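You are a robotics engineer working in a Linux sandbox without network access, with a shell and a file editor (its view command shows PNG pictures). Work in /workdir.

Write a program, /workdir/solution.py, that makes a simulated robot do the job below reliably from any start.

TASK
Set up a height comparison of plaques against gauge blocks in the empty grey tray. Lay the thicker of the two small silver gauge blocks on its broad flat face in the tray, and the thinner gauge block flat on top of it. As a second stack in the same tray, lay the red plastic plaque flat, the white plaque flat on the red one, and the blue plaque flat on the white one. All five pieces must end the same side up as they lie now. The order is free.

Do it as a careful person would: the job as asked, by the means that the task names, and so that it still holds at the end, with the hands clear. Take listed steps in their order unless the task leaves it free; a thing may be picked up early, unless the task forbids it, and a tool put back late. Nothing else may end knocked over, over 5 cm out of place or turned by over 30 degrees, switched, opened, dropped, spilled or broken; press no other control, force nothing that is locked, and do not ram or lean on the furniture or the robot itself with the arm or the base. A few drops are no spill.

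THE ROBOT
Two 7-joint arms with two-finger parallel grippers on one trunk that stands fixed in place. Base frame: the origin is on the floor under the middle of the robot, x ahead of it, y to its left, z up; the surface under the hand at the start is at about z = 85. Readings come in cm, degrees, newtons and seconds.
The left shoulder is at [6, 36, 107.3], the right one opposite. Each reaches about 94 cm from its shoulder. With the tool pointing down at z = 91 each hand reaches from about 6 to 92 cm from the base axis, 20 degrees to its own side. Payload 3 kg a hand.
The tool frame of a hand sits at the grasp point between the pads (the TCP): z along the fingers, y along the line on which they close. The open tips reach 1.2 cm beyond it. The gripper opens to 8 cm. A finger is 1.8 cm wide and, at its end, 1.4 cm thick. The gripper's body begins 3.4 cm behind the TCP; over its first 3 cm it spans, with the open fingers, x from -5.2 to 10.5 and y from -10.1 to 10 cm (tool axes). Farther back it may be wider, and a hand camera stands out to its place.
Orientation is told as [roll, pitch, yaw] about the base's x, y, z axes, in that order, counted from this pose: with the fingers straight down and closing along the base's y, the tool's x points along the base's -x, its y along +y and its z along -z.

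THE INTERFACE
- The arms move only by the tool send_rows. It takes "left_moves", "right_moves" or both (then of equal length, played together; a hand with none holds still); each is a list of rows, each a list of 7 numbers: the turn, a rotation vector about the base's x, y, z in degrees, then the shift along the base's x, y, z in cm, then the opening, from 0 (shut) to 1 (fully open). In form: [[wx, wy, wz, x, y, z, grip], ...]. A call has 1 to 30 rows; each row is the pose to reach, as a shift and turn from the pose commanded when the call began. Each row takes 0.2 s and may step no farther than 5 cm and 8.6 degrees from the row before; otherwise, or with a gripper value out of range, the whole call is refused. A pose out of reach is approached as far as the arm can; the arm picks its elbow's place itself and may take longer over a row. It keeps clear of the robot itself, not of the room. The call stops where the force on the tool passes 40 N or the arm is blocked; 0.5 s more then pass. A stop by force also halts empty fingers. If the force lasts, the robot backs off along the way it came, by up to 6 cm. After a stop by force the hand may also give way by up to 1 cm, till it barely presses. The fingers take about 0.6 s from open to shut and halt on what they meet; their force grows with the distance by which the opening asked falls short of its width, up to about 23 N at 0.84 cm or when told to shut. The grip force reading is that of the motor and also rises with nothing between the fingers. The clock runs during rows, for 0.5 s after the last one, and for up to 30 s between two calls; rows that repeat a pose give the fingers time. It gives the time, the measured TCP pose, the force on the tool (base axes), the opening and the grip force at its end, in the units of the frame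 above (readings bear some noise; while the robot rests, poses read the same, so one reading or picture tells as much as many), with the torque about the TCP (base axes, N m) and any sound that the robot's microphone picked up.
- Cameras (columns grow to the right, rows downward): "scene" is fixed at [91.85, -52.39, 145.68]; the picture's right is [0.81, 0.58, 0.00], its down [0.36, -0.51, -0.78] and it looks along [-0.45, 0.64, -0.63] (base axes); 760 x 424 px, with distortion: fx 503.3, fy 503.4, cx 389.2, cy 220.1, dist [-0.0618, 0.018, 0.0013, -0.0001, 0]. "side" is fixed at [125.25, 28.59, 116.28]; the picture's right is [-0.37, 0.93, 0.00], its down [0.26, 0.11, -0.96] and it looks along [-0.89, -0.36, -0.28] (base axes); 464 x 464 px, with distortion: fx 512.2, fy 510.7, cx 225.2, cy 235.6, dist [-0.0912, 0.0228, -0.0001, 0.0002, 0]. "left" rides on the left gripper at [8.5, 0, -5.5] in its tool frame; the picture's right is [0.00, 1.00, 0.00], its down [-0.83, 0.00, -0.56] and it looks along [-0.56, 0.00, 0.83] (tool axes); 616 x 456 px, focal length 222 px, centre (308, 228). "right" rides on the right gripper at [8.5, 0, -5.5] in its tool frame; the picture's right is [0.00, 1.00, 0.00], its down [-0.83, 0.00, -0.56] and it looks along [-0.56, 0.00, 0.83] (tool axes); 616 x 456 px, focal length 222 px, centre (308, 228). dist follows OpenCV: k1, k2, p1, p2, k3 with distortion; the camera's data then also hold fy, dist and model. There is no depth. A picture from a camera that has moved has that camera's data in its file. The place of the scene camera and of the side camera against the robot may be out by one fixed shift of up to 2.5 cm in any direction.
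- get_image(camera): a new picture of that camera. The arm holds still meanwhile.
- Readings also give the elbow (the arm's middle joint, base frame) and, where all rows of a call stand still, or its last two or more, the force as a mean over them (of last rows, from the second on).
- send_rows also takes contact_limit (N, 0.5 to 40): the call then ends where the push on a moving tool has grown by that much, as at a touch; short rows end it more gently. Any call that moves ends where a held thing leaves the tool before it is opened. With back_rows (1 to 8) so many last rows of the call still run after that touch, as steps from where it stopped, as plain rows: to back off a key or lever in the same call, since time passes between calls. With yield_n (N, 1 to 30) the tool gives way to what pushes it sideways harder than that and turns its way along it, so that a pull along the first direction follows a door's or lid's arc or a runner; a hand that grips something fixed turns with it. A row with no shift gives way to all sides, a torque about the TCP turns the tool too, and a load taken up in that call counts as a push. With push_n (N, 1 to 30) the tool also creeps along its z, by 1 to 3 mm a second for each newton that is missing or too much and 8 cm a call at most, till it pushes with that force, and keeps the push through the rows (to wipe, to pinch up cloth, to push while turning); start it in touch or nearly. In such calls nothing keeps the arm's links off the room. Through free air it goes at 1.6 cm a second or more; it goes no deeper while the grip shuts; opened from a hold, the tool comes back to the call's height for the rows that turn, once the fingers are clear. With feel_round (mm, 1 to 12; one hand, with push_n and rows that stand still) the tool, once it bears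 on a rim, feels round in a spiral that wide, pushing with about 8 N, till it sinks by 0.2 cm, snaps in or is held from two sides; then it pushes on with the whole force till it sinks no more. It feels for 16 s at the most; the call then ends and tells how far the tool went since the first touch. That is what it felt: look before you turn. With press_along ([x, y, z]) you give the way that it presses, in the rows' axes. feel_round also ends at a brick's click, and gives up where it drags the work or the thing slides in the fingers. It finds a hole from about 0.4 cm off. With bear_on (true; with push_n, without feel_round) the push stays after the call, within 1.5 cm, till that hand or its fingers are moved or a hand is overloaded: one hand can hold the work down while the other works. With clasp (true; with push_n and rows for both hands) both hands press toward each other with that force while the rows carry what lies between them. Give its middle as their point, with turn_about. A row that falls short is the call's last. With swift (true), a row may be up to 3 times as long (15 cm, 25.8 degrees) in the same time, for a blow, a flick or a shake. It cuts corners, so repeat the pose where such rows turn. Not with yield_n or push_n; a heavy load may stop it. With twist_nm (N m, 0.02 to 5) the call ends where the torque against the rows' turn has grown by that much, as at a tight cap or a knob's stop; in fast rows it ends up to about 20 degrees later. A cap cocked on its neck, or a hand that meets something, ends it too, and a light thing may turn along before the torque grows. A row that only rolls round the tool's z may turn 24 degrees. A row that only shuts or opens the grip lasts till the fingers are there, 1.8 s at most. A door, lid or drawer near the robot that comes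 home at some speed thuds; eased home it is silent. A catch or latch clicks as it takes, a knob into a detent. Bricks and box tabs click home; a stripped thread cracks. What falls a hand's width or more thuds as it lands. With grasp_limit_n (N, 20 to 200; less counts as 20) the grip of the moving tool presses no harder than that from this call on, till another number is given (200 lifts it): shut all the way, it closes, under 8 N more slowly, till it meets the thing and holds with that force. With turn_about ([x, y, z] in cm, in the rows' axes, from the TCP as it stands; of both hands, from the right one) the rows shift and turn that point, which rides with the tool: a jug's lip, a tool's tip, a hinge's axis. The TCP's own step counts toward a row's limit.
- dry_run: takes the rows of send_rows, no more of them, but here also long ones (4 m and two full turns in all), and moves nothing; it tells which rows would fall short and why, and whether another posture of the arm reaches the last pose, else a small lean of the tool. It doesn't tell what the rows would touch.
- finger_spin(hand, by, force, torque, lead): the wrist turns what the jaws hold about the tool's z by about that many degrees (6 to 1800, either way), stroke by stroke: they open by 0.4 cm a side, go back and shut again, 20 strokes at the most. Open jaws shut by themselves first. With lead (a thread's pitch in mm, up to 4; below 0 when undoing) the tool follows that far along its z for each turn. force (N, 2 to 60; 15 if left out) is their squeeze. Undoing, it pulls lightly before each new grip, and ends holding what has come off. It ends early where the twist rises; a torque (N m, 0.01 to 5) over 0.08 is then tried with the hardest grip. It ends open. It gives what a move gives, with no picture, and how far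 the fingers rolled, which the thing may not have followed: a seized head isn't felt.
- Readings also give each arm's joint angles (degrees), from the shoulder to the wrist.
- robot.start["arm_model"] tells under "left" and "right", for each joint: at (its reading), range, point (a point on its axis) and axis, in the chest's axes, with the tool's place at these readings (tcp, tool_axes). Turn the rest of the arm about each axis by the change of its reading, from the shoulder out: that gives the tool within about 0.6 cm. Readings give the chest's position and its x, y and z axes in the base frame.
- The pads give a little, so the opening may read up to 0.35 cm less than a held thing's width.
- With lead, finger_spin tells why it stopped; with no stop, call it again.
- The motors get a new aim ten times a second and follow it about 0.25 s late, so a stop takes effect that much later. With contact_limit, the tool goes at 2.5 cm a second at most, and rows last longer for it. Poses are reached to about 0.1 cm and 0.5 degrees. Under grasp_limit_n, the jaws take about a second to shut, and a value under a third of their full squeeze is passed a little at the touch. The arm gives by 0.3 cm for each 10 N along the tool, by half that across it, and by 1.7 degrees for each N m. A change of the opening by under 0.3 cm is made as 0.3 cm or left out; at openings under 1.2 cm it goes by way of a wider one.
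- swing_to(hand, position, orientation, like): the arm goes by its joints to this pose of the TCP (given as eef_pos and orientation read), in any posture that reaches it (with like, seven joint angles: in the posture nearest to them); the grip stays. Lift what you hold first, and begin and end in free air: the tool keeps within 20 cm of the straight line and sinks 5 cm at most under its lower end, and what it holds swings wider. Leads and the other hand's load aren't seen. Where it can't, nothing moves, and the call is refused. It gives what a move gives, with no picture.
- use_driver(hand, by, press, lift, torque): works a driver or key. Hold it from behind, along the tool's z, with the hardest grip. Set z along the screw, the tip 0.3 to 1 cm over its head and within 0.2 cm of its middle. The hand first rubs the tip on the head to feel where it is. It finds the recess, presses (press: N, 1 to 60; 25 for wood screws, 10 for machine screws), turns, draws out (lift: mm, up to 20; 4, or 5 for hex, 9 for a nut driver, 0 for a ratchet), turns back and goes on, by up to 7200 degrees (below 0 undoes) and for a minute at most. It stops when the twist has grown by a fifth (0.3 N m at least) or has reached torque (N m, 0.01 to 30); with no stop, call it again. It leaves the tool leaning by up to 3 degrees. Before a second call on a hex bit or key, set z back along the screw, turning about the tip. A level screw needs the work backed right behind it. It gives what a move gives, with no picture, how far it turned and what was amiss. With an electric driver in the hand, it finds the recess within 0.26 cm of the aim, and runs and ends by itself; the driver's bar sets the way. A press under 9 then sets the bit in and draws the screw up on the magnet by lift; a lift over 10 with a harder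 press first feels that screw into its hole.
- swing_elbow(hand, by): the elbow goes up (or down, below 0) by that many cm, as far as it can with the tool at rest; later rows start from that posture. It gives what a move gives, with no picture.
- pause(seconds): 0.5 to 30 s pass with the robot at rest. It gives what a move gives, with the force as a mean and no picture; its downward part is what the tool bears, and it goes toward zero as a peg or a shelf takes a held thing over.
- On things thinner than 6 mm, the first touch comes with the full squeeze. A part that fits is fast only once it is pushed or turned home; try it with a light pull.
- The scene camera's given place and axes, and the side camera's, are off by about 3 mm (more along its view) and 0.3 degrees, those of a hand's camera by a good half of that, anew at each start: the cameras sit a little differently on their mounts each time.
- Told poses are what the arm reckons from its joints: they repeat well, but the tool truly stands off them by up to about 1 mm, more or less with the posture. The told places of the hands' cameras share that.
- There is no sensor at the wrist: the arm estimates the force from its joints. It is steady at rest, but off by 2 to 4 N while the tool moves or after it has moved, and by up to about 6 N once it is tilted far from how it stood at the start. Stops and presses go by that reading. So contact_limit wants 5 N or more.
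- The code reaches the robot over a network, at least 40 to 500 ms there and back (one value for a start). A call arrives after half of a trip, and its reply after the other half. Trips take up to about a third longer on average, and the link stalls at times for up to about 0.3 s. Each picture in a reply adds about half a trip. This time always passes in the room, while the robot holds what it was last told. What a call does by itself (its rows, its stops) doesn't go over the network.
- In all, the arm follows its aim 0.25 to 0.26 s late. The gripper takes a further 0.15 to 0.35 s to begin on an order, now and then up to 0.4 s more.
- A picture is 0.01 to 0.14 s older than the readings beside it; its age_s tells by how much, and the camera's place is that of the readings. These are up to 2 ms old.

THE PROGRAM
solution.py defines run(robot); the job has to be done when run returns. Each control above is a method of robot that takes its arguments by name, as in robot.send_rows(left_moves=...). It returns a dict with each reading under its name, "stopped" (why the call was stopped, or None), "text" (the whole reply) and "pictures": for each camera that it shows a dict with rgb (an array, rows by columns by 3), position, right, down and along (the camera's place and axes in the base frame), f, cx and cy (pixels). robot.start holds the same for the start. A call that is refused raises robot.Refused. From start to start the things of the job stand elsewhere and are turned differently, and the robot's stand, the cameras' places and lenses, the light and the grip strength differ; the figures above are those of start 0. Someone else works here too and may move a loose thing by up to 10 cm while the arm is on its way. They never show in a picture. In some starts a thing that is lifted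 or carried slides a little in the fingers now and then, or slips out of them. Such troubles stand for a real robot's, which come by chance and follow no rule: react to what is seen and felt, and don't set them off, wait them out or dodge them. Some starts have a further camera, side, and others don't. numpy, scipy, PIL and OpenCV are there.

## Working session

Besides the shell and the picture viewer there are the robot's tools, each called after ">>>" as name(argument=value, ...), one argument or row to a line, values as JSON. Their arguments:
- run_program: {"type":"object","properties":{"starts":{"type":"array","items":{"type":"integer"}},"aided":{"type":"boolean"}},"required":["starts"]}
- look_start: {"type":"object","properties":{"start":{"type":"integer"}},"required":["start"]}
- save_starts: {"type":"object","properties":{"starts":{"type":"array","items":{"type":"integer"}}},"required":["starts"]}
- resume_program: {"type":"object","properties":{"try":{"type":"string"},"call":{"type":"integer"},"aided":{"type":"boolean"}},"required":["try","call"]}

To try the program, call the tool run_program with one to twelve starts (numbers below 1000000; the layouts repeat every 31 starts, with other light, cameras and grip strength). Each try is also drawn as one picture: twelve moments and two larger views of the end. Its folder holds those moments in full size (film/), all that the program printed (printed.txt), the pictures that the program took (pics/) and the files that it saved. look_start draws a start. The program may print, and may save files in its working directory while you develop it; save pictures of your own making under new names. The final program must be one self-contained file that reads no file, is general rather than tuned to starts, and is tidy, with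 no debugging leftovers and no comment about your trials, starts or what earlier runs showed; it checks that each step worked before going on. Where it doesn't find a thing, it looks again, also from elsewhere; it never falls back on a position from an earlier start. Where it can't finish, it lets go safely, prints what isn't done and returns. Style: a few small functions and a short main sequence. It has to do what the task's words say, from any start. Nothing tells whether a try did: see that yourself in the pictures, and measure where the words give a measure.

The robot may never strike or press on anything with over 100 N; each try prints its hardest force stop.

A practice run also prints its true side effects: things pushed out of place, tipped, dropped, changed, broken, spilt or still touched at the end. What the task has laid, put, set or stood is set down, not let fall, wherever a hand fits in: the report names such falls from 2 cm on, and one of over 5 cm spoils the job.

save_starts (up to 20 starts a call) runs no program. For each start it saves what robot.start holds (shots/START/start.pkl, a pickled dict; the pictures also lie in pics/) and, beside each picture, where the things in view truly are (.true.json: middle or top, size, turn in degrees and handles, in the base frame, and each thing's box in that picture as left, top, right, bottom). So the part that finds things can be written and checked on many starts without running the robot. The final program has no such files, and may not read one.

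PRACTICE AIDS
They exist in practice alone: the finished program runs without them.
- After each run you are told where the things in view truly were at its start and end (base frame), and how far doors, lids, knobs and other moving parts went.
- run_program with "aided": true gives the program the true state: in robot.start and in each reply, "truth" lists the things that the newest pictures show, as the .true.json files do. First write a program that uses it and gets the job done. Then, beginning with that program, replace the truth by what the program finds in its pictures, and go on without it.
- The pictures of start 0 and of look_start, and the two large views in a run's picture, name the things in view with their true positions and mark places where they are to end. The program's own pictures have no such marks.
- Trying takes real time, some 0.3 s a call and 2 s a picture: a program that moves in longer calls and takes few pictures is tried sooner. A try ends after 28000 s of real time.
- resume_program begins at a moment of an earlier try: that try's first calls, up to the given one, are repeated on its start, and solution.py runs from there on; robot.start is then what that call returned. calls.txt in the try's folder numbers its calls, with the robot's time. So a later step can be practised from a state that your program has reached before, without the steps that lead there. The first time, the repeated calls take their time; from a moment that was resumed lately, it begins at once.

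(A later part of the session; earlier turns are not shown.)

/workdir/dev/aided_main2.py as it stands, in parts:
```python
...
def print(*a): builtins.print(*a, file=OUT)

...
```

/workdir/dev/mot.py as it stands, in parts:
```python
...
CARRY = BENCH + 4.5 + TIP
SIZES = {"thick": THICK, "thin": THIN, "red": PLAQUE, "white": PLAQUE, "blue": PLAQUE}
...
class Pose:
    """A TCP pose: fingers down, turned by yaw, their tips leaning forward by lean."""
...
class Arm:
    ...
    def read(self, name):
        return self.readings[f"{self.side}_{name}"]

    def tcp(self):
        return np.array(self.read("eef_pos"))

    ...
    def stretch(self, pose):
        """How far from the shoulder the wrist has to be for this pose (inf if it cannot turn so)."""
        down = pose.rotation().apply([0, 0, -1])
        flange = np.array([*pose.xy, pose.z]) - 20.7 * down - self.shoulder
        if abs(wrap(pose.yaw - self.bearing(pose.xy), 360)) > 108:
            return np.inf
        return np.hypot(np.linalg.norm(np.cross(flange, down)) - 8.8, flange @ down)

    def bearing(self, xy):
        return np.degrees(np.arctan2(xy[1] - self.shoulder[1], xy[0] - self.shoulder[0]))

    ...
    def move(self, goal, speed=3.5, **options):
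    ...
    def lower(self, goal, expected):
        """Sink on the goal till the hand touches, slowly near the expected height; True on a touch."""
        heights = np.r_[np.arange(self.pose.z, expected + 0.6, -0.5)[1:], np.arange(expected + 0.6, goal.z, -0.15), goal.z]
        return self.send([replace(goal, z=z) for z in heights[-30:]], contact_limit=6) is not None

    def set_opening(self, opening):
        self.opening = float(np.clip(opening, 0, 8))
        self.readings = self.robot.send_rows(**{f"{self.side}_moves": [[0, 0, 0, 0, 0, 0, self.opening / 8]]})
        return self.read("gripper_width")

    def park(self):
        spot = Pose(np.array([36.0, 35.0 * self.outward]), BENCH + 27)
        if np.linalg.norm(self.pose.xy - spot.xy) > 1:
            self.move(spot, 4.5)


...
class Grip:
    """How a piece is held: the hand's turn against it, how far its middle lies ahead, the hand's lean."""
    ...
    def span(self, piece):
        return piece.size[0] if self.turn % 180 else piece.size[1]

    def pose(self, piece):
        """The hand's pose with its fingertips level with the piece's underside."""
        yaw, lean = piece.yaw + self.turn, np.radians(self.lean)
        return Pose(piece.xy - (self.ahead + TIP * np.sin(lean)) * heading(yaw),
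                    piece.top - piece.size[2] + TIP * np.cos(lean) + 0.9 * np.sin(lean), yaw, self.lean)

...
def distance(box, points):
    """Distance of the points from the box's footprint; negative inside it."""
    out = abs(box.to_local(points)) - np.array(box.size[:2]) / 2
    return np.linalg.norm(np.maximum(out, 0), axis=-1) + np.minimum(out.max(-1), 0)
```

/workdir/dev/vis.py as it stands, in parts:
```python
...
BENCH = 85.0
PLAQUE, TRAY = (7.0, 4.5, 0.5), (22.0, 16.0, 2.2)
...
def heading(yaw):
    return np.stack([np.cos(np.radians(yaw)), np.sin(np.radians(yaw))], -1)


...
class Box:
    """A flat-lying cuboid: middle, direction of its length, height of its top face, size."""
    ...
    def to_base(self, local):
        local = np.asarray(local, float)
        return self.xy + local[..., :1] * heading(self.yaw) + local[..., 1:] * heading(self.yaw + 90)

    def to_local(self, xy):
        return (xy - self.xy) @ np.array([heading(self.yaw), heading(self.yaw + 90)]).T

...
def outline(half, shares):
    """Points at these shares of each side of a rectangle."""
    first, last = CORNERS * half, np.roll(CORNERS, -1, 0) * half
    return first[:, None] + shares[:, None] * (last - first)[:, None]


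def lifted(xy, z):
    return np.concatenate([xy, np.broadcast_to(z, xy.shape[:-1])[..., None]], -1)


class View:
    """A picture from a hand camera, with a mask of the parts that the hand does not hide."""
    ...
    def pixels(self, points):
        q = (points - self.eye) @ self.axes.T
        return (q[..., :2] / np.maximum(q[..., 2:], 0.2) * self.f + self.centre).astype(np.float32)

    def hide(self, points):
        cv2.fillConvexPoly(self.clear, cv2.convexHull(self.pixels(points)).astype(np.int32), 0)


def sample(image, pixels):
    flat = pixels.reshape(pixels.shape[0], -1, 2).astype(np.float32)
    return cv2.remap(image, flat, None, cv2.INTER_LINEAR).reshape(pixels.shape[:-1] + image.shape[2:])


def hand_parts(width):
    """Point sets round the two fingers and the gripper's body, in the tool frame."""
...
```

View /workdir/runs/007_start7/film.png

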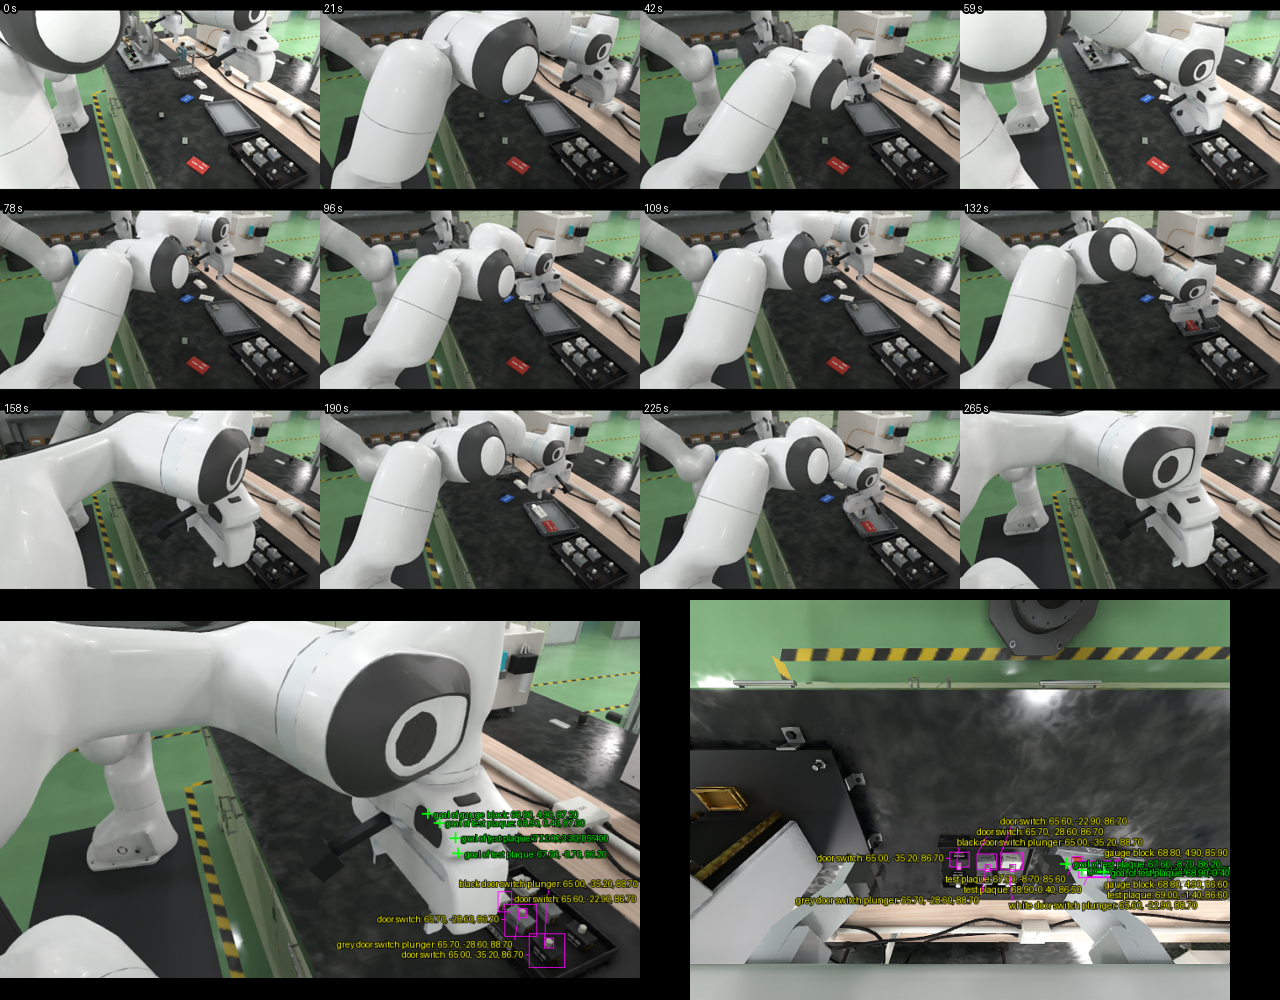

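```bash
cd /workdir/dev && cat > cov.py <<'EOF'
from vis import *
def mk(x,y,z,yaw):
    R=Rotation.from_euler('z',yaw,degrees=True).as_matrix()@np.diag([-1,1,-1]); t=np.array([x,y,z])
    pic=dict(rgb=np.zeros((456,616,3),np.uint8),position=t+R@[8.5,0,-5.5],right=R@[0,1,0],down=R@[-.83,0,-.56],along=R@[-.56,0,.83],f=222,cx=308,cy=228)
    v=View(pic)
    for p in hand_parts(8): v.hide(p@R.T+t)
    return v
import sys
def cover(P,z=103):
    xy=np.moveaxis(np.mgrid[96:33:-3,42:-43:-3],0,-1).astype(float); n=0
    for s in(1,-1):
        for x,y,yaw in P:
            v=mk(x,y*s,z,yaw*s); ok=np.linalg.norm(xy-v.eye[:2],axis=-1)<34
            for d in((2,0),(-2,0),(0,2),(0,-2)): ok&=sample(v.clear,v.pixels(lifted(xy+d,85.5)))>.99
            n=n+ok
    print(P)
    for r,x in zip(n,xy[:,0,0]): print('%3d'%x,' '.join(map(str,r)))
cover([(46,-14,0),(64,-2,-50),(72,-18,45)])
cover([(47,-13,0),(62,-10,-55),(73,-15,35)])
EOF
python cov.py; cd ..; for s in 3 12 14; do grep -B3 LOST runs/007_start$s/log.txt | cut -c1-120; done
```

```text
[(46, -14, 0), (64, -2, -50), (72, -18, 45)]
 96 0 1 1 1 1 1 1 0 0 0 0 1 0 0 0 0 0 1 0 0 0 0 1 1 1 1 1 1 0
 93 0 1 1 1 1 1 1 1 0 0 1 1 1 0 0 0 1 1 1 0 0 1 1 1 1 1 1 1 0
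 90 0 1 1 1 1 1 1 1 1 2 2 2 2 2 3 2 2 2 2 2 1 1 1 1 1 1 1 1 0
 87 0 1 1 1 1 1 1 1 1 2 3 2 2 2 4 2 2 2 2 2 1 1 1 1 1 1 1 1 0
 84 0 1 1 1 1 1 1 1 3 3 3 3 2 4 4 4 2 3 3 3 3 1 1 1 1 1 1 1 0
 81 0 1 1 1 1 1 1 2 3 3 3 3 4 4 4 4 4 3 3 3 3 2 1 1 1 1 1 1 0
 78 0 1 1 1 1 1 1 2 3 3 3 3 3 4 4 4 3 3 3 3 3 2 1 1 1 1 1 1 0
 75 0 0 1 1 1 1 2 2 3 3 3 3 3 3 4 3 3 3 3 3 3 2 2 1 1 1 1 0 0
 72 0 0 0 1 1 1 2 2 3 3 3 3 3 3 4 3 3 3 3 3 3 2 2 1 1 1 0 0 0
 69 0 0 0 0 1 1 3 3 3 4 4 4 4 4 4 4 4 4 4 4 3 3 3 1 1 0 0 0 0
 66 0 0 0 0 0 1 2 3 3 3 4 5 5 4 4 4 5 5 4 3 3 3 2 1 0 0 0 0 0
 63 0 0 0 0 0 0 2 3 3 3 4 5 5 4 4 4 5 5 4 3 3 3 2 0 0 0 0 0 0
 60 0 1 1 1 0 0 1 3 3 3 3 6 6 5 4 5 6 6 3 3 3 3 1 0 0 1 1 1 0
 57 0 1 1 1 1 2 2 2 3 3 4 4 6 6 6 6 6 4 4 3 3 2 2 2 1 1 1 1 0
 54 1 1 1 1 1 2 2 2 2 4 4 4 5 6 6 6 5 4 4 4 2 2 2 2 1 1 1 1 1
 51 1 1 1 1 1 2 2 2 2 3 4 4 5 5 6 5 5 4 4 3 2 2 2 2 1 1 1 1 1
 48 1 1 1 1 1 2 2 2 3 3 3 3 3 3 2 3 3 3 3 3 3 2 2 2 1 1 1 1 1
 45 1 1 1 1 1 1 2 2 2 3 3 3 3 3 2 3 3 3 3 3 2 2 2 1 1 1 1 1 1
 42 0 1 1 1 1 1 2 2 2 2 3 3 3 2 2 2 3 3 3 2 2 2 2 1 1 1 1 1 0
 39 0 1 1 1 1 1 1 1 1 1 1 2 2 2 2 2 2 2 1 1 1 1 1 1 1 1 1 1 0
 36 0 0 1 1 1 1 1 1 1 1 1 2 2 2 2 2 2 2 1 1 1 1 1 1 1 1 1 0 0
[(47, -13, 0), (62, -10, -55), (73, -15, 35)]
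 96 0 0 0 1 1 1 1 0 0 0 1 1 1 0 0 0 1 1 1 0 0 0 1 1 1 1 0 0 0
 93 0 1 1 1 1 1 1 1 0 0 1 1 1 1 2 1 1 1 1 0 0 1 1 1 1 1 1 1 0
 90 0 1 1 1 1 1 1 1 1 1 1 2 2 4 4 4 2 2 1 1 1 1 1 1 1 1 1 1 0
 87 0 1 1 1 1 1 1 1 1 1 1 2 4 4 4 4 4 2 1 1 1 1 1 1 1 1 1 1 0
 84 0 1 1 1 1 1 1 1 1 1 1 2 3 4 4 4 4 2 1 1 1 1 1 1 1 1 1 1 0
 81 0 1 1 1 1 2 2 2 1 1 2 3 3 4 4 4 3 3 2 1 1 2 2 2 1 1 1 1 0
 78 0 1 1 1 1 2 2 2 2 2 2 3 3 4 4 4 3 3 2 2 2 2 2 2 1 1 1 1 0
 75 0 0 1 1 2 2 2 2 2 2 2 3 4 4 4 4 4 3 2 2 2 2 2 2 2 1 1 0 0
 72 0 0 0 2 2 2 2 2 3 3 4 5 4 4 4 4 4 5 4 3 3 2 2 2 2 2 0 0 0
 69 0 0 0 1 1 2 2 3 3 3 4 4 5 5 4 5 5 4 4 3 3 3 2 2 1 1 0 0 0
 66 0 0 0 1 1 1 2 3 3 3 4 4 5 5 4 5 5 4 4 3 3 3 2 1 1 1 0 0 0
 63 0 0 1 0 1 1 1 2 3 3 4 5 4 5 4 5 4 5 4 3 3 2 1 1 1 0 1 0 0
 60 0 1 1 1 1 2 2 2 2 3 5 5 5 5 6 5 5 5 5 3 2 2 2 2 1 1 1 1 0
 57 0 1 1 1 2 2 2 2 2 3 5 5 5 5 6 5 5 5 5 3 2 2 2 2 2 1 1 1 0
 54 1 1 1 2 2 2 2 2 2 3 3 3 4 5 4 5 4 3 3 3 2 2 2 2 2 2 1 1 1
 51 1 1 2 2 2 2 2 2 3 3 3 3 3 2 2 2 3 3 3 3 3 2 2 2 2 2 2 1 1
 48 1 1 1 2 2 2 2 2 3 3 3 3 3 2 2 2 3 3 3 3 3 2 2 2 2 2 1 1 1
 45 1 1 1 2 2 2 2 2 2 3 3 3 2 2 2 2 2 3 3 3 2 2 2 2 2 2 1 1 1
 42 0 1 1 2 2 2 2 2 2 2 3 2 2 2 2 2 2 2 3 2 2 2 2 2 2 2 1 1 0
 39 0 0 1 1 2 2 2 2 2 2 1 2 2 2 2 2 2 2 1 2 2 2 2 2 2 1 1 0 0
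 36 0 0 0 1 1 1 1 1 1 1 1 2 2 2 2 2 2 2 1 1 1 1 1 1 1 1 0 0 0
  71.8 right shut [56.3  -1.61 86.33] [-0.6, 0.0, 105.9] [-1.3, 0.3, 1.5] 1.89 
  73.0 right lifted [56.3  -1.65 90.78] [0.2, -0.1, 105.9] [-0.5, 0.8, -2.1] 1.89 
  74.8 right carried [60.72 -4.   90.76] [0.2, 0.0, 58.8] [-1.4, 0.9, -0.8] 0.0 stopped in row 7 (right hand): the held 
LOST [{'name': 'gauge block', 'centre': [74.5, -11.8, 85.9], 'size': [3.5, 2.0, 1.0], 'yaw': -88.0, 'tilt': 0, 'foot_top
 127.9 left shut [ 46.71 -18.51  86.21] [0.0, -0.1, -2.0] [0.0, -0.8, -0.1] 4.4 
 129.6 left lifted [ 46.67 -18.52  90.74] [0.1, -0.1, -2.0] [0.5, -0.2, 0.2] 4.4 
 133.6 left carried [74.1   7.76 90.76] [-0.1, 0.1, -86.2] [0.2, -0.8, 0.0] 0.0 stopped in row 16 (left hand): the held 
LOST [{'name': 'gauge block', 'centre': [72.5, -4.8, 85.9], 'size': [3.5, 2.0, 1.0], 'yaw': 91.0, 'tilt': 0, 'foot_top_z
  38.3 right shut [47.46  3.26 86.23] [0.0, 0.0, 60.1] [-0.9, -0.6, 1.1] 1.92 
  39.8 right lifted [47.51  3.29 90.86] [-0.1, 0.0, 59.7] [0.1, -1.1, -0.4] 1.92 
  42.0 right carried [53.1   0.37 90.74] [0.2, 0.1, 8.2] [0.7, -1.7, 0.7] 0.0 stopped in row 8 (right hand): the held th
LOST [{'name': 'gauge block', 'centre': [52.3, 1.0, 85.5], 'size': [3.5, 2.0, 1.0], 'yaw': 5.0, 'tilt': 0, 'foot_top_z':
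--
  98.8 right shut [50.51 -7.42 86.23] [-0.2, 0.3, -70.3] [0.1, -1.5, 0.3] 1.88 
 100.2 right lifted [50.39 -7.58 90.72] [0.0, -0.3, -69.8] [0.1, -0.8, -0.4] 1.88 
 101.5 right carried [57.32 -5.39 90.8 ] [0.0, -0.2, -70.3] [-0.1, -1.8, 1.0] 0.0 stopped in row 4 (right hand): the hel
LOST [{'name': 'gauge block', 'centre': [61.7, -4.1, 85.9], 'size': [3.5, 2.0, 1.0], 'yaw': -71.0, 'tilt': 0, 'foot_top_
```

```bash
cd /workdir/dev && sed -i '/^cover(/d' cov.py && echo "cover([(46,-11,0),(55,-22,-10),(68,-4,-45),(71,-19,45)])" >> cov.py && python cov.py && cd .. && cat > dev/drop_main.py <<'EOF'

import pickle
LOG = []
OUT = open('log.txt', 'w', buffering=1)
import builtins
def print(*a): builtins.print(*a, file=OUT)

def run(robot):
    np.set_printoptions(precision=2, suppress=True)
    arms = [Arm(robot, "right"), Arm(robot, "left")]
    rng = np.random.default_rng(int(abs(arms[0].tcp()[0]) * 1000))
    things = {}; raw = {}
    def update(truth):
        for t in truth:
            if t['name'] == 'tested sample tray':
                things['tray'] = Box(np.array(t['top'][:2]), t['yaw'], 87.2, TRAY)
            if t['name'] == 'gauge block':
                n = 'thick' if sorted(t['size'])[0] > .7 else 'thin'; raw[n] = t
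                things[n] = Box(np.array(t['centre'][:2]), t['yaw'], t['foot_top_z'][1], SIZES[n])
        pl = [t for t in truth if t['name'] == 'test plaque']
        if len(pl) == 3:
            for n, t in zip(('red', 'white', 'blue'), pl):
                raw[n] = t; things[n] = Box(np.array(t['centre'][:2]), t['yaw'], t['foot_top_z'][1], PLAQUE)
    count = [0]
    def look(arm, tag, name=None):
        r = robot.get_image(camera=arm.side)
        update(r['truth'])
        pic = dict(r['pictures'][arm.side]); pic['rgb'] = cv2.imencode('.png', pic['rgb'])[1]
        LOG.append(dict(tag=tag, name=name, side=arm.side, pic=pic, raw=dict(raw), count=count[0], things=dict(things), tcp=arm.tcp(), ori=arm.read('orientation'), width=arm.read('gripper_width')))
    def survey(first):
        count[0] += 1
        for a in sorted(arms, key=lambda a: a is not first):
            a.opening = 8.0
            a.move(replace(a.pose, z=BENCH + 18, xy=a.pose.xy - 3 * heading(a.bearing(a.pose.xy))))
            for x, y, yaw in ((71, 19, -45), (68, 4, 45), (55, 22, 10), (46, 11, 0)):
                st = a.move(Pose(np.array([x, y * a.outward], float), BENCH + 18, yaw * a.outward), 4.5); look(a, 'survey')
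                if st: print('STOP', st)
            a.park()
    update(robot.start['truth'])
    try:
        arms[1].park()
        survey(arms[0])
        for name in ('red', 'blue', 'thick', 'white', 'thin'):
            piece, tray = things[name], things['tray']
            opts = []
            for _ in range(300):
                side = rng.integers(4)
                p = outline(np.array([10.8, 7.8]), np.array([rng.uniform(.15, .85)]))[side, 0] + rng.uniform(-1, 1, 2) * piece.size[1] * 0.45
                goal = Box(tray.to_base(p), rng.uniform(0, 360), 90, piece.size)
                if goal.xy[0] > tray.xy[0] + 2: continue
                if min(distance(things[o], goal.xy) for o in SIZES if o != name) < 3: continue
                for a in arms:
                    for turn in (0, 180):
                        g = Grip(turn, 0, 0)
                        if max(a.stretch(g.pose(piece)), a.stretch(g.pose(goal))) < 70.5: opts.append((a, g, goal))
                if opts: break
            if not opts: print('skip', name); continue
            arm, grip, goal = opts[0]
            for attempt in range(3):
                piece = things[name]; pose = grip.pose(piece)
                arm.opening = grip.span(piece) + 1.2
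                arm.move(replace(pose, z=BENCH + 11)); arm.move(replace(pose, z=CARRY)); robot.pause(seconds=1.5); look(arm, 'near', name)
                if np.linalg.norm(things[name].xy - piece.xy) < 0.3: break
            arm.lower(replace(pose, z=pose.z - 1.2), pose.z); w = arm.set_opening(0)
            arm.move(replace(pose, z=CARRY), 1.5)
            st = arm.move(replace(grip.pose(goal), z=CARRY), 2.5)
            arm.set_opening(grip.span(piece) + 1.0)
            arm.move(replace(arm.pose, z=CARRY + 2))
            survey(arm)
            print(name, w, (st or '')[:50], tray.to_local(goal.xy), raw[name])
    finally:
        for l in LOG: l['things'] = {k: dict(v.__dict__) for k, v in l['things'].items()}
        pickle.dump(LOG, open('log.pkl', 'wb'))
EOF
cat dev/vis.py dev/mot.py dev/drop_main.py > solution.py
```

```text
[(46, -11, 0), (55, -22, -10), (68, -4, -45), (71, -19, 45)]
 96 0 0 1 1 1 1 1 0 0 0 0 0 0 0 0 0 0 0 0 0 0 0 1 1 1 1 1 0 0
 93 0 1 1 1 1 1 1 1 0 1 2 2 2 1 0 1 2 2 2 1 0 1 1 1 1 1 1 1 0
 90 0 1 1 1 1 1 1 1 1 3 3 2 2 2 2 2 2 2 3 3 1 1 1 1 1 1 1 1 0
 87 0 1 1 1 1 1 1 2 2 3 3 3 2 3 4 3 2 3 3 3 2 2 1 1 1 1 1 1 0
 84 0 1 1 1 1 1 1 2 3 3 3 3 3 4 4 4 3 3 3 3 3 2 1 1 1 1 1 1 0
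 81 0 1 1 1 1 1 2 2 3 3 3 3 3 4 4 4 3 3 3 3 3 2 2 1 1 1 1 1 0
 78 1 1 1 2 2 3 3 3 4 3 3 3 3 4 4 4 3 3 3 3 4 3 3 3 2 2 1 1 1
 75 0 1 2 2 2 2 3 3 4 4 3 3 3 4 4 4 3 3 3 4 4 3 3 2 2 2 2 1 0
 72 0 0 1 2 2 2 2 3 3 4 3 3 4 4 6 4 4 3 3 4 3 3 2 2 2 2 1 0 0
 69 0 0 0 2 2 2 2 4 4 4 5 5 5 7 6 7 5 5 5 4 4 4 2 2 2 2 0 0 0
 66 0 0 1 1 2 2 3 4 4 4 4 5 7 7 6 7 7 5 4 4 4 4 3 2 2 1 1 0 0
 63 1 1 1 1 2 3 3 4 4 4 4 5 7 7 6 7 7 5 4 4 4 4 3 3 2 1 1 1 1
 60 1 1 2 2 3 2 3 4 4 4 5 5 6 7 8 7 6 5 5 4 4 4 3 2 3 2 2 1 1
 57 1 1 2 2 3 3 3 4 4 5 5 5 7 7 8 7 7 5 5 5 4 4 3 3 3 2 2 1 1
 54 1 2 2 2 3 3 3 3 5 5 5 5 6 7 6 7 6 5 5 5 5 3 3 3 3 2 2 2 1
 51 2 2 2 2 3 3 3 3 4 5 5 5 5 6 6 6 5 5 5 5 4 3 3 3 3 2 2 2 2
 48 2 2 2 2 2 3 3 4 4 4 5 4 3 3 4 3 3 4 5 4 4 4 3 3 2 2 2 2 2
 45 1 2 2 2 2 2 2 2 3 3 3 2 2 2 2 2 2 2 3 3 3 2 2 2 2 2 2 2 1
 42 1 1 2 2 1 1 1 1 1 2 2 2 2 2 2 2 2 2 2 2 1 1 1 1 1 2 2 1 1
 39 0 0 1 1 1 1 1 1 1 1 2 2 2 2 2 2 2 2 2 1 1 1 1 1 1 1 1 0 0
 36 0 0 0 1 1 1 1 1 1 1 2 2 2 2 2 2 2 2 2 1 1 1 1 1 1 1 0 0 0
```

>>> run_program(
  starts=[17,18,22,23,24,25],
  aided=true,
)

```text
start 17: the program ran to its end; ended at 259 s after 171 calls; force stops 0; side effects: west plaque doesn't lie flat; plaque doesn't lie flat; picture: runs/008_start17/film.png
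truly, at the start (base frame, cm): gauge block middle [59.2, -6.3, 85.5], turned 36.0 degrees; tested sample tray top [75.3, -14.5, 85.4], turned -166.0 degrees; gauge block middle [48.8, -10.2, 85.2], turned -180.0 degrees; test plaque middle [57.2, -19.2, 85.2], turned 117.0 degrees; test plaque middle [73.9, 4.8, 85.2], turned -4.0 degrees; test plaque middle [69.0, 16.3, 85.2], turned 15.0 degrees; thickness gauge on button middle [75.1, 46.6, 97.6], slid to -0.0 (shut 0.0, open 0.3); lamp module middle [84.0, 19.8, 86.1], turned -90.0 degrees; thickness gauge middle [80.0, 45.0, 93.7], turned -90.0 degrees; white door switch plunger middle [74.0, -31.1, 88.7], slid to -0.0 (shut 0.0, open 0.8); grey door switch plunger middle [74.1, -36.8, 88.7], slid to -0.0 (shut 0.0, open 0.8); door switch middle [74.0, -31.1, 86.7], turned -95.0 degrees; door switch middle [74.1, -36.8, 86.7], turned -85.0 degrees; black door switch plunger middle [73.4, -43.4, 88.7], slid to -0.0 (shut 0.0, open 0.8); door switch middle [73.4, -43.4, 86.7], turned -91.0 degrees; life tester preset dial middle [48.9, -71.2, 108.5], turned to 0.0 degrees (shut 0.0, open 120.0)
truly, at the end (base frame, cm): gauge block middle [70.0, -20.4, 85.9], turned 22.0 degrees; tested sample tray top [75.3, -14.5, 85.4], turned -166.0 degrees; gauge block middle [74.9, -21.2, 86.6], turned -76.0 degrees; test plaque middle [70.8, -4.7, 86.5], turned 42.0 degrees; test plaque middle [76.1, -9.4, 85.6], turned 15.0 degrees; test plaque middle [62.2, -17.3, 86.6], turned 25.0 degrees; life tester preset dial middle [48.9, -71.2, 108.5], turned to 0.0 degrees (shut 0.0, open 120.0); thickness gauge spindle middle [77.0, 45.0, 100.7], slid to -0.0 (shut 0.0, open 3.5); grey door switch plunger middle [74.1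, -36.8, 88.7], slid to -0.0 (shut 0.0, open 0.8); white door switch plunger middle [74.0, -31.1, 88.7], slid to -0.0 (shut 0.0, open 0.8); black door switch plunger middle [73.4, -43.4, 88.7], slid to -0.0 (shut 0.0, open 0.8)
truly, parts that move: thickness gauge on button slides from 0 (shut) to 3 (open) mm: -0 at the start, -0 to -0 on the way, -0 at the end; white door switch plunger slides from 0 (shut) to 8 (open) mm: -0 at the start, -0 to -0 on the way, -0 at the end; grey door switch plunger slides from 0 (shut) to 8 (open) mm: -0 at the start, -0 to -0 on the way, -0 at the end; black door switch plunger slides from 0 (shut) to 8 (open) mm: -0 at the start, -0 to -0 on the way, -0 at the end; life tester preset dial turns from 0 (shut) to 120 (open) degrees: 0 at the start, 0 to 0 on the way, 0 at the end; second white door switch plunger slides from 0 (shut) to 8 (open) mm: -0 at the start, -0 to -0 on the way, -0 at the end; island bench switches drawer slides from 0 (shut) to 420 (open) mm: 0 at the start, 0 to 0 on the way, 0 at the end; second grey door switch plunger slides from 0 (shut) to 8 (open) mm: -0 at the start, -0 to -0 on the way, -0 at the end

start 18: the program ran to its end; ended at 273 s after 171 calls; force stops 0; side effects: west plaque doesn't lie flat; plaque doesn't lie flat; plaque doesn't lie flat; picture: runs/008_start18/film.png
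truly, at the start (base frame, cm): gauge block middle [49.8, 12.4, 85.5], turned -153.0 degrees; tested sample tray top [71.4, -6.5, 85.4], turned 12.0 degrees; gauge block middle [52.0, -2.4, 85.2], turned -143.0 degrees; test plaque middle [49.6, -18.0, 85.2], turned 68.0 degrees; test plaque middle [66.9, 14.4, 85.2], turned -130.0 degrees; test plaque middle [56.2, 15.0, 85.2], turned -90.0 degrees; white door switch plunger middle [64.2, -22.9, 88.7], slid to -0.0 (shut 0.0, open 0.8); grey door switch plunger middle [64.3, -28.6, 88.7], slid to -0.0 (shut 0.0, open 0.8); door switch middle [64.2, -22.9, 86.7], turned -95.0 degrees; door switch middle [64.3, -28.6, 86.7], turned -85.0 degrees; second white door switch plunger middle [70.9, -23.0, 88.7], slid to -0.0 (shut 0.0, open 0.8); black door switch plunger middle [63.6, -35.2, 88.7], slid to -0.0 (shut 0.0, open 0.8); second grey door switch plunger middle [70.6, -28.8, 88.7], slid to -0.0 (shut 0.0, open 0.8); door switch middle [70.9, -23.0, 86.7], turned -88.0 degrees; door switch middle [63.6, -35.2, 86.7], turned -91.0 degrees; sample tray middle [67.2, -29.0, 86.1], turned -90.0 degrees
truly, at the end (base frame, cm): gauge block middle [72.3, 1.7, 87.7], turned -147.0 degrees; tested sample tray top [71.4, -6.5, 85.4], turned 12.0 degrees; gauge block middle [66.3, 0.2, 87.4], turned -169.0 degrees; test plaque middle [58.6, -9.1, 86.6], turned 12.0 degrees; test plaque middle [65.3, -13.7, 86.8], turned 102.0 degrees; test plaque middle [71.7, -12.3, 86.6], turned -168.0 degrees; black door switch plunger middle [63.6, -35.2, 88.7], slid to -0.0 (shut 0.0, open 0.8); abrader power switch middle [48.2, 62.6, 91.1], turned to -7.0 degrees (shut -7.0, open 7.0); grey door switch plunger middle [64.3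, -28.6, 88.7], slid to -0.0 (shut 0.0, open 0.8); door switch middle [63.6, -35.2, 86.7], turned -91.0 degrees; thickness gauge zero button middle [70.1, 43.4, 97.6], slid to -0.0 (shut 0.0, open 0.3); door switch middle [64.3, -28.6, 86.7], turned -85.0 degrees; white door switch plunger middle [64.2, -22.9, 88.7], slid to -0.0 (shut 0.0, open 0.8); thickness gauge on button middle [70.1, 46.6, 97.6], slid to -0.0 (shut 0.0, open 0.3); thickness gauge spindle middle [72.0, 45.0, 100.7], slid to -0.0 (shut 0.0, open 3.5); door switch middle [64.2, -22.9, 86.7], turned -95.0 degrees
truly, parts that move: white door switch plunger slides from 0 (shut) to 8 (open) mm: -0 at the start, -0 to -0 on the way, -0 at the end; grey door switch plunger slides from 0 (shut) to 8 (open) mm: -0 at the start, -0 to -0 on the way, -0 at the end; second white door switch plunger slides from 0 (shut) to 8 (open) mm: -0 at the start, -0 to -0 on the way, -0 at the end; black door switch plunger slides from 0 (shut) to 8 (open) mm: -0 at the start, -0 to -0 on the way, -0 at the end; second grey door switch plunger slides from 0 (shut) to 8 (open) mm: -0 at the start, -0 to -0 on the way, -0 at the end; abrader power switch turns from -7 (shut) to 7 (open) degrees: -7 at the start, -7 to -7 on the way, -7 at the end; thickness gauge spindle slides from 0 (shut) to 35 (open) mm: -0 at the start, -0 to -0 on the way, -0 at the end; abrader rubs dial turns from 0 (shut) to 70 (open) degrees: -0 at the start, -0 to -0 on the way, -0 at the end

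start 22: the program ran to its end; ended at 284 s after 172 calls; force stops 0; side effects: west plaque doesn't lie flat; plaque doesn't lie flat; plaque doesn't lie flat; picture: runs/008_start22/film.png
truly, at the start (base frame, cm): gauge block middle [60.7, 3.6, 85.5], turned -146.0 degrees; tested sample tray top [81.4, -12.5, 85.4], turned 91.0 degrees; gauge block middle [57.4, -10.2, 85.2], turned 32.0 degrees; test plaque middle [65.2, -27.2, 85.2], turned 84.0 degrees; test plaque middle [80.8, 10.9, 85.2], turned 143.0 degrees; test plaque middle [70.6, 12.2, 85.2], turned 137.0 degrees; white door switch plunger middle [79.0, -32.8, 88.7], slid to -0.0 (shut 0.0, open 0.8); door switch middle [79.0, -32.8, 86.7], turned -95.0 degrees; thickness gauge zero button middle [80.1, 43.4, 97.6], slid to -0.0 (shut 0.0, open 0.3); grey door switch plunger middle [79.1, -38.5, 88.7], slid to -0.0 (shut 0.0, open 0.8); thickness gauge spindle middle [82.0, 45.0, 100.7], slid to -0.0 (shut 0.0, open 3.5); door switch middle [79.1, -38.5, 86.7], turned -85.0 degrees; sample tray middle [81.4, -12.5, 86.1], turned 91.0 degrees
truly, at the end (base frame, cm): gauge block middle [82.2, -18.9, 85.9], turned 111.0 degrees; tested sample tray top [81.4, -12.5, 85.4], turned 91.0 degrees; gauge block middle [78.0, -26.2, 85.2], turned 7.0 degrees; test plaque middle [75.9, -17.0, 86.6], turned -89.0 degrees; test plaque middle [70.8, -5.9, 86.5], turned 180.0 degrees; test plaque middle [75.0, 0.4, 86.6], turned -89.0 degrees; life tester preset dial middle [53.9, -71.2, 108.5], turned to 0.0 degrees (shut 0.0, open 120.0); abrader power switch middle [58.2, 62.6, 91.1], turned to -7.0 degrees (shut -7.0, open 7.0); abrader rubs dial middle [56.5, 67.3, 90.9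], turned to -0.0 degrees (shut 0.0, open 70.0)
truly, parts that move: white door switch plunger slides from 0 (shut) to 8 (open) mm: -0 at the start, -0 to -0 on the way, -0 at the end; thickness gauge zero button slides from 0 (shut) to 3 (open) mm: -0 at the start, -0 to -0 on the way, -0 at the end; grey door switch plunger slides from 0 (shut) to 8 (open) mm: -0 at the start, -0 to -0 on the way, -0 at the end; thickness gauge spindle slides from 0 (shut) to 35 (open) mm: -0 at the start, -0 to -0 on the way, -0 at the end; abrader power switch turns from -7 (shut) to 7 (open) degrees: -7 at the start, -7 to -7 on the way, -7 at the end; abrader rubs dial turns from 0 (shut) to 70 (open) degrees: -0 at the start, -0 to -0 on the way, -0 at the end; island bench switches drawer slides from 0 (shut) to 420 (open) mm: 0 at the start, 0 to 0 on the way, 0 at the end; black door switch plunger slides from 0 (shut) to 8 (open) mm: -0 at the start, -0 to -0 on the way, -0 at the end

start 23: the program ran to its end; ended at 323 s after 175 calls; force stops 0; side effects: west plaque doesn't lie flat; plaque doesn't lie flat; picture: runs/008_start23/film.png
truly, at the start (base frame, cm): gauge block middle [49.2, 12.4, 85.5], turned 107.0 degrees; tested sample tray top [72.8, -0.9, 85.4], turned -81.0 degrees; gauge block middle [50.0, -2.1, 85.2], turned -133.0 degrees; test plaque middle [50.4, -14.1, 85.2], turned 134.0 degrees; test plaque middle [74.6, 24.1, 85.2], turned -104.0 degrees; test plaque middle [62.1, 20.3, 85.2], turned -133.0 degrees; thickness gauge zero button middle [75.1, 48.4, 97.6], slid to -0.0 (shut 0.0, open 0.3); thickness gauge spindle middle [77.0, 50.0, 100.7], slid to -0.0 (shut 0.0, open 3.5); white door switch plunger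 middle [74.0, -22.2, 88.7], slid to -0.0 (shut 0.0, open 0.8); door switch middle [74.0, -22.2, 86.7], turned -95.0 degrees; grey door switch plunger middle [74.1, -27.9, 88.7], slid to -0.0 (shut 0.0, open 0.8); door switch middle [74.1, -27.9, 86.7], turned -85.0 degrees; sample tray middle [72.8, -0.9, 86.1], turned -81.0 degrees; thickness gauge middle [80.0, 50.0, 93.7], turned -90.0 degrees; black door switch plunger middle [73.4, -34.5, 88.7], slid to -0.0 (shut 0.0, open 0.8); second white door switch plunger middle [80.7, -22.3, 88.7], slid to -0.0 (shut 0.0, open 0.8)
truly, at the end (base frame, cm): gauge block middle [73.9, -15.4, 85.5], turned 38.0 degrees; tested sample tray top [72.8, -0.9, 85.4], turned -81.0 degrees; gauge block middle [72.1, -13.8, 85.8], turned 162.0 degrees; test plaque middle [62.3, -3.0, 86.5], turned -156.0 degrees; test plaque middle [67.9, -9.6, 87.4], turned 170.0 degrees; test plaque middle [70.2, 12.0, 86.6], turned -95.0 degrees; life tester preset dial middle [48.9, -66.2, 108.5], turned to 0.0 degrees (shut 0.0, open 120.0); abrader power switch middle [53.2, 67.6, 91.1], turned to -7.0 degrees (shut -7.0, open 7.0); life tester ram middle [54.1, -72.0, 101.2], slid to -0.0 (shut 0.0, open 6.0); black door switch plunger middle [73.4, -34.5, 88.7], slid to -0.0 (shut 0.0, open 0.8)
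truly, parts that move: thickness gauge zero button slides from 0 (shut) to 3 (open) mm: -0 at the start, -0 to -0 on the way, -0 at the end; thickness gauge spindle slides from 0 (shut) to 35 (open) mm: -0 at the start, -0 to -0 on the way, -0 at the end; white door switch plunger slides from 0 (shut) to 8 (open) mm: -0 at the start, -0 to -0 on the way, -0 at the end; grey door switch plunger slides from 0 (shut) to 8 (open) mm: -0 at the start, -0 to -0 on the way, -0 at the end; black door switch plunger slides from 0 (shut) to 8 (open) mm: -0 at the start, -0 to -0 on the way, -0 at the end; second white door switch plunger slides from 0 (shut) to 8 (open) mm: -0 at the start, -0 to -0 on the way, -0 at the end; island bench switches drawer slides from 0 (shut) to 420 (open) mm: 0 at the start, 0 to 0 on the way, 0 at the end; second grey door switch plunger slides from 0 (shut) to 8 (open) mm: -0 at the start, -0 to -0 on the way, -0 at the end

start 24: the program ran to its end; ended at 274 s after 171 calls; force stops 0; side effects: plaque doesn't lie flat; picture: runs/008_start24/film.png
truly, at the start (base frame, cm): gauge block middle [51.4, -5.7, 85.5], turned -150.0 degrees; tested sample tray top [75.3, -19.7, 85.4], turned -93.0 degrees; gauge block middle [53.2, -14.1, 85.2], turned -171.0 degrees; test plaque middle [55.7, -32.7, 85.2], turned 65.0 degrees; test plaque middle [64.4, 8.9, 85.2], turned 164.0 degrees; test plaque middle [59.0, -1.8, 85.2], turned -165.0 degrees; white door switch plunger middle [69.0, -37.6, 88.7], slid to -0.0 (shut 0.0, open 0.8); grey door switch plunger middle [69.1, -43.3, 88.7], slid to -0.0 (shut 0.0, open 0.8); door switch middle [69.0, -37.6, 86.7], turned -95.0 degrees; door switch middle [69.1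, -43.3, 86.7], turned -85.0 degrees; black door switch plunger middle [68.4, -49.9, 88.7], slid to -0.0 (shut 0.0, open 0.8); second white door switch plunger middle [75.7, -37.7, 88.7], slid to -0.0 (shut 0.0, open 0.8); thickness gauge zero button middle [70.1, 38.4, 97.6], slid to -0.0 (shut 0.0, open 0.3); door switch middle [68.4, -49.9, 86.7], turned -91.0 degrees; second grey door switch plunger middle [75.4, -43.5, 88.7], slid to -0.0 (shut 0.0, open 0.8); thickness gauge spindle middle [72.0, 40.0, 100.7], slid to -0.0 (shut 0.0, open 3.5)
truly, at the end (base frame, cm): gauge block middle [67.9, -14.2, 87.7], turned 117.0 degrees; tested sample tray top [75.3, -19.7, 85.4], turned -93.0 degrees; gauge block middle [68.9, -30.2, 87.4], turned 169.0 degrees; test plaque middle [71.5, -8.6, 87.4], turned 120.0 degrees; test plaque middle [64.3, -23.3, 85.2], turned -92.0 degrees; test plaque middle [74.8, -28.5, 86.8], turned 87.0 degrees; abrader power switch middle [48.2, 57.6, 91.1], turned to -7.0 degrees (shut -7.0, open 7.0); abrader rubs dial middle [46.5, 62.3, 90.9], turned to -0.0 degrees (shut 0.0, open 70.0); thickness gauge on button middle [70.1, 41.6, 97.6], slid to -0.0 (shut 0.0, open 0.3); abrader supply reel middle [57.6, 64.5, 103.0], turned to 0.0 degrees (shut 0.0, open 360.0); thickness gauge spindle middle [72.0, 40.0, 100.7], slid to -0.0 (shut 0.0, open 3.5); white door switch plunger middle [69.0, -37.6, 88.7], slid to -0.0 (shut 0.0, open 0.8); grey door switch plunger middle [69.1, -43.3, 88.7], slid to -0.0 (shut 0.0, open 0.8); door switch middle [69.0, -37.6, 86.7], turned -95.0 degrees; door switch middle [69.1, -43.3, 86.7], turned -85.0 degrees; black door switch plunger middle [68.4, -49.9, 88.7], slid to -0.0 (shut 0.0, open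 0.8)
truly, parts that move: white door switch plunger slides from 0 (shut) to 8 (open) mm: -0 at the start, -0 to -0 on the way, -0 at the end; grey door switch plunger slides from 0 (shut) to 8 (open) mm: -0 at the start, -0 to -0 on the way, -0 at the end; black door switch plunger slides from 0 (shut) to 8 (open) mm: -0 at the start, -0 to -0 on the way, -0 at the end; second white door switch plunger slides from 0 (shut) to 8 (open) mm: -0 at the start, -0 to -0 on the way, -0 at the end; thickness gauge zero button slides from 0 (shut) to 3 (open) mm: -0 at the start, -0 to -0 on the way, -0 at the end; second grey door switch plunger slides from 0 (shut) to 8 (open) mm: -0 at the start, -0 to -0 on the way, -0 at the end; thickness gauge spindle slides from 0 (shut) to 35 (open) mm: -0 at the start, -0 to -0 on the way, -0 at the end; abrader power switch turns from -7 (shut) to 7 (open) degrees: -7 at the start, -7 to -7 on the way, -7 at the end

start 25: the program ran to its end; ended at 256 s after 171 calls; force stops 0; side effects: plaque doesn't lie flat; plaque doesn't lie flat; picture: runs/008_start25/film.png
truly, at the start (base frame, cm): gauge block middle [49.7, 2.3, 85.5], turned -169.0 degrees; tested sample tray top [74.5, -6.9, 85.4], turned 160.0 degrees; gauge block middle [53.7, -13.0, 85.2], turned -139.0 degrees; test plaque middle [49.1, -21.3, 85.2], turned 87.0 degrees; test plaque middle [68.3, 19.1, 85.2], turned 80.0 degrees; test plaque middle [58.3, 16.2, 85.2], turned 112.0 degrees; white door switch plunger middle [74.0, -28.4, 88.7], slid to -0.0 (shut 0.0, open 0.8); grey door switch plunger middle [74.1, -34.1, 88.7], slid to -0.0 (shut 0.0, open 0.8); door switch middle [74.0, -28.4, 86.7], turned -95.0 degrees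; door switch middle [74.1, -34.1, 86.7], turned -85.0 degrees; black door switch plunger middle [73.4, -40.7, 88.7], slid to -0.0 (shut 0.0, open 0.8); door switch middle [73.4, -40.7, 86.7], turned -91.0 degrees; thickness gauge spindle middle [77.0, 45.0, 100.7], slid to -0.0 (shut 0.0, open 3.5); sample tray middle [77.0, -34.5, 86.1], turned -90.0 degrees; second white door switch plunger middle [80.7, -28.5, 88.7], slid to -0.0 (shut 0.0, open 0.8); thickness gauge on button middle [75.1, 46.6, 97.6], slid to -0.0 (shut 0.0, open 0.3)
truly, at the end (base frame, cm): gauge block middle [72.7, 6.2, 85.5], turned -95.0 degrees; tested sample tray top [74.5, -6.9, 85.4], turned 160.0 degrees; gauge block middle [75.0, -9.0, 85.6], turned 29.0 degrees; test plaque middle [49.1, -21.4, 85.2], turned 86.0 degrees; test plaque middle [72.1, 9.1, 85.9], turned -8.0 degrees; test plaque middle [61.5, -1.0, 86.5], turned 127.0 degrees; life tester preset dial middle [48.9, -71.2, 108.5], turned to 0.0 degrees (shut 0.0, open 120.0); abrader power switch middle [53.2, 62.6, 91.1], turned to -7.0 degrees (shut -7.0, open 7.0); abrader rubs dial middle [51.5, 67.3, 90.9], turned to -0.0 degrees (shut 0.0, open 70.0); thickness gauge spindle middle [77.0, 45.0, 100.7], slid to -0.0 (shut 0.0, open 3.5); black door switch plunger middle [73.4, -40.7, 88.7], slid to -0.0 (shut 0.0, open 0.8); abrader supply reel middle [62.6, 69.5, 103.0], turned to 0.0 degrees (shut 0.0, open 360.0); grey door switch plunger middle [74.1, -34.1, 88.7], slid to -0.0 (shut 0.0, open 0.8)
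truly, parts that move: white door switch plunger slides from 0 (shut) to 8 (open) mm: -0 at the start, -0 to -0 on the way, -0 at the end; grey door switch plunger slides from 0 (shut) to 8 (open) mm: -0 at the start, -0 to -0 on the way, -0 at the end; black door switch plunger slides from 0 (shut) to 8 (open) mm: -0 at the start, -0 to -0 on the way, -0 at the end; thickness gauge spindle slides from 0 (shut) to 35 (open) mm: -0 at the start, -0 to -0 on the way, -0 at the end; second white door switch plunger slides from 0 (shut) to 8 (open) mm: -0 at the start, -0 to -0 on the way, -0 at the end; thickness gauge on button slides from 0 (shut) to 3 (open) mm: -0 at the start, -0 to -0 on the way, -0 at the end; second grey door switch plunger slides from 0 (shut) to 8 (open) mm: -0 at the start, -0 to -0 on the way, -0 at the end; island bench switches drawer slides from 0 (shut) to 420 (open) mm: 0 at the start, 0 to 0 on the way, 0 at the end
```

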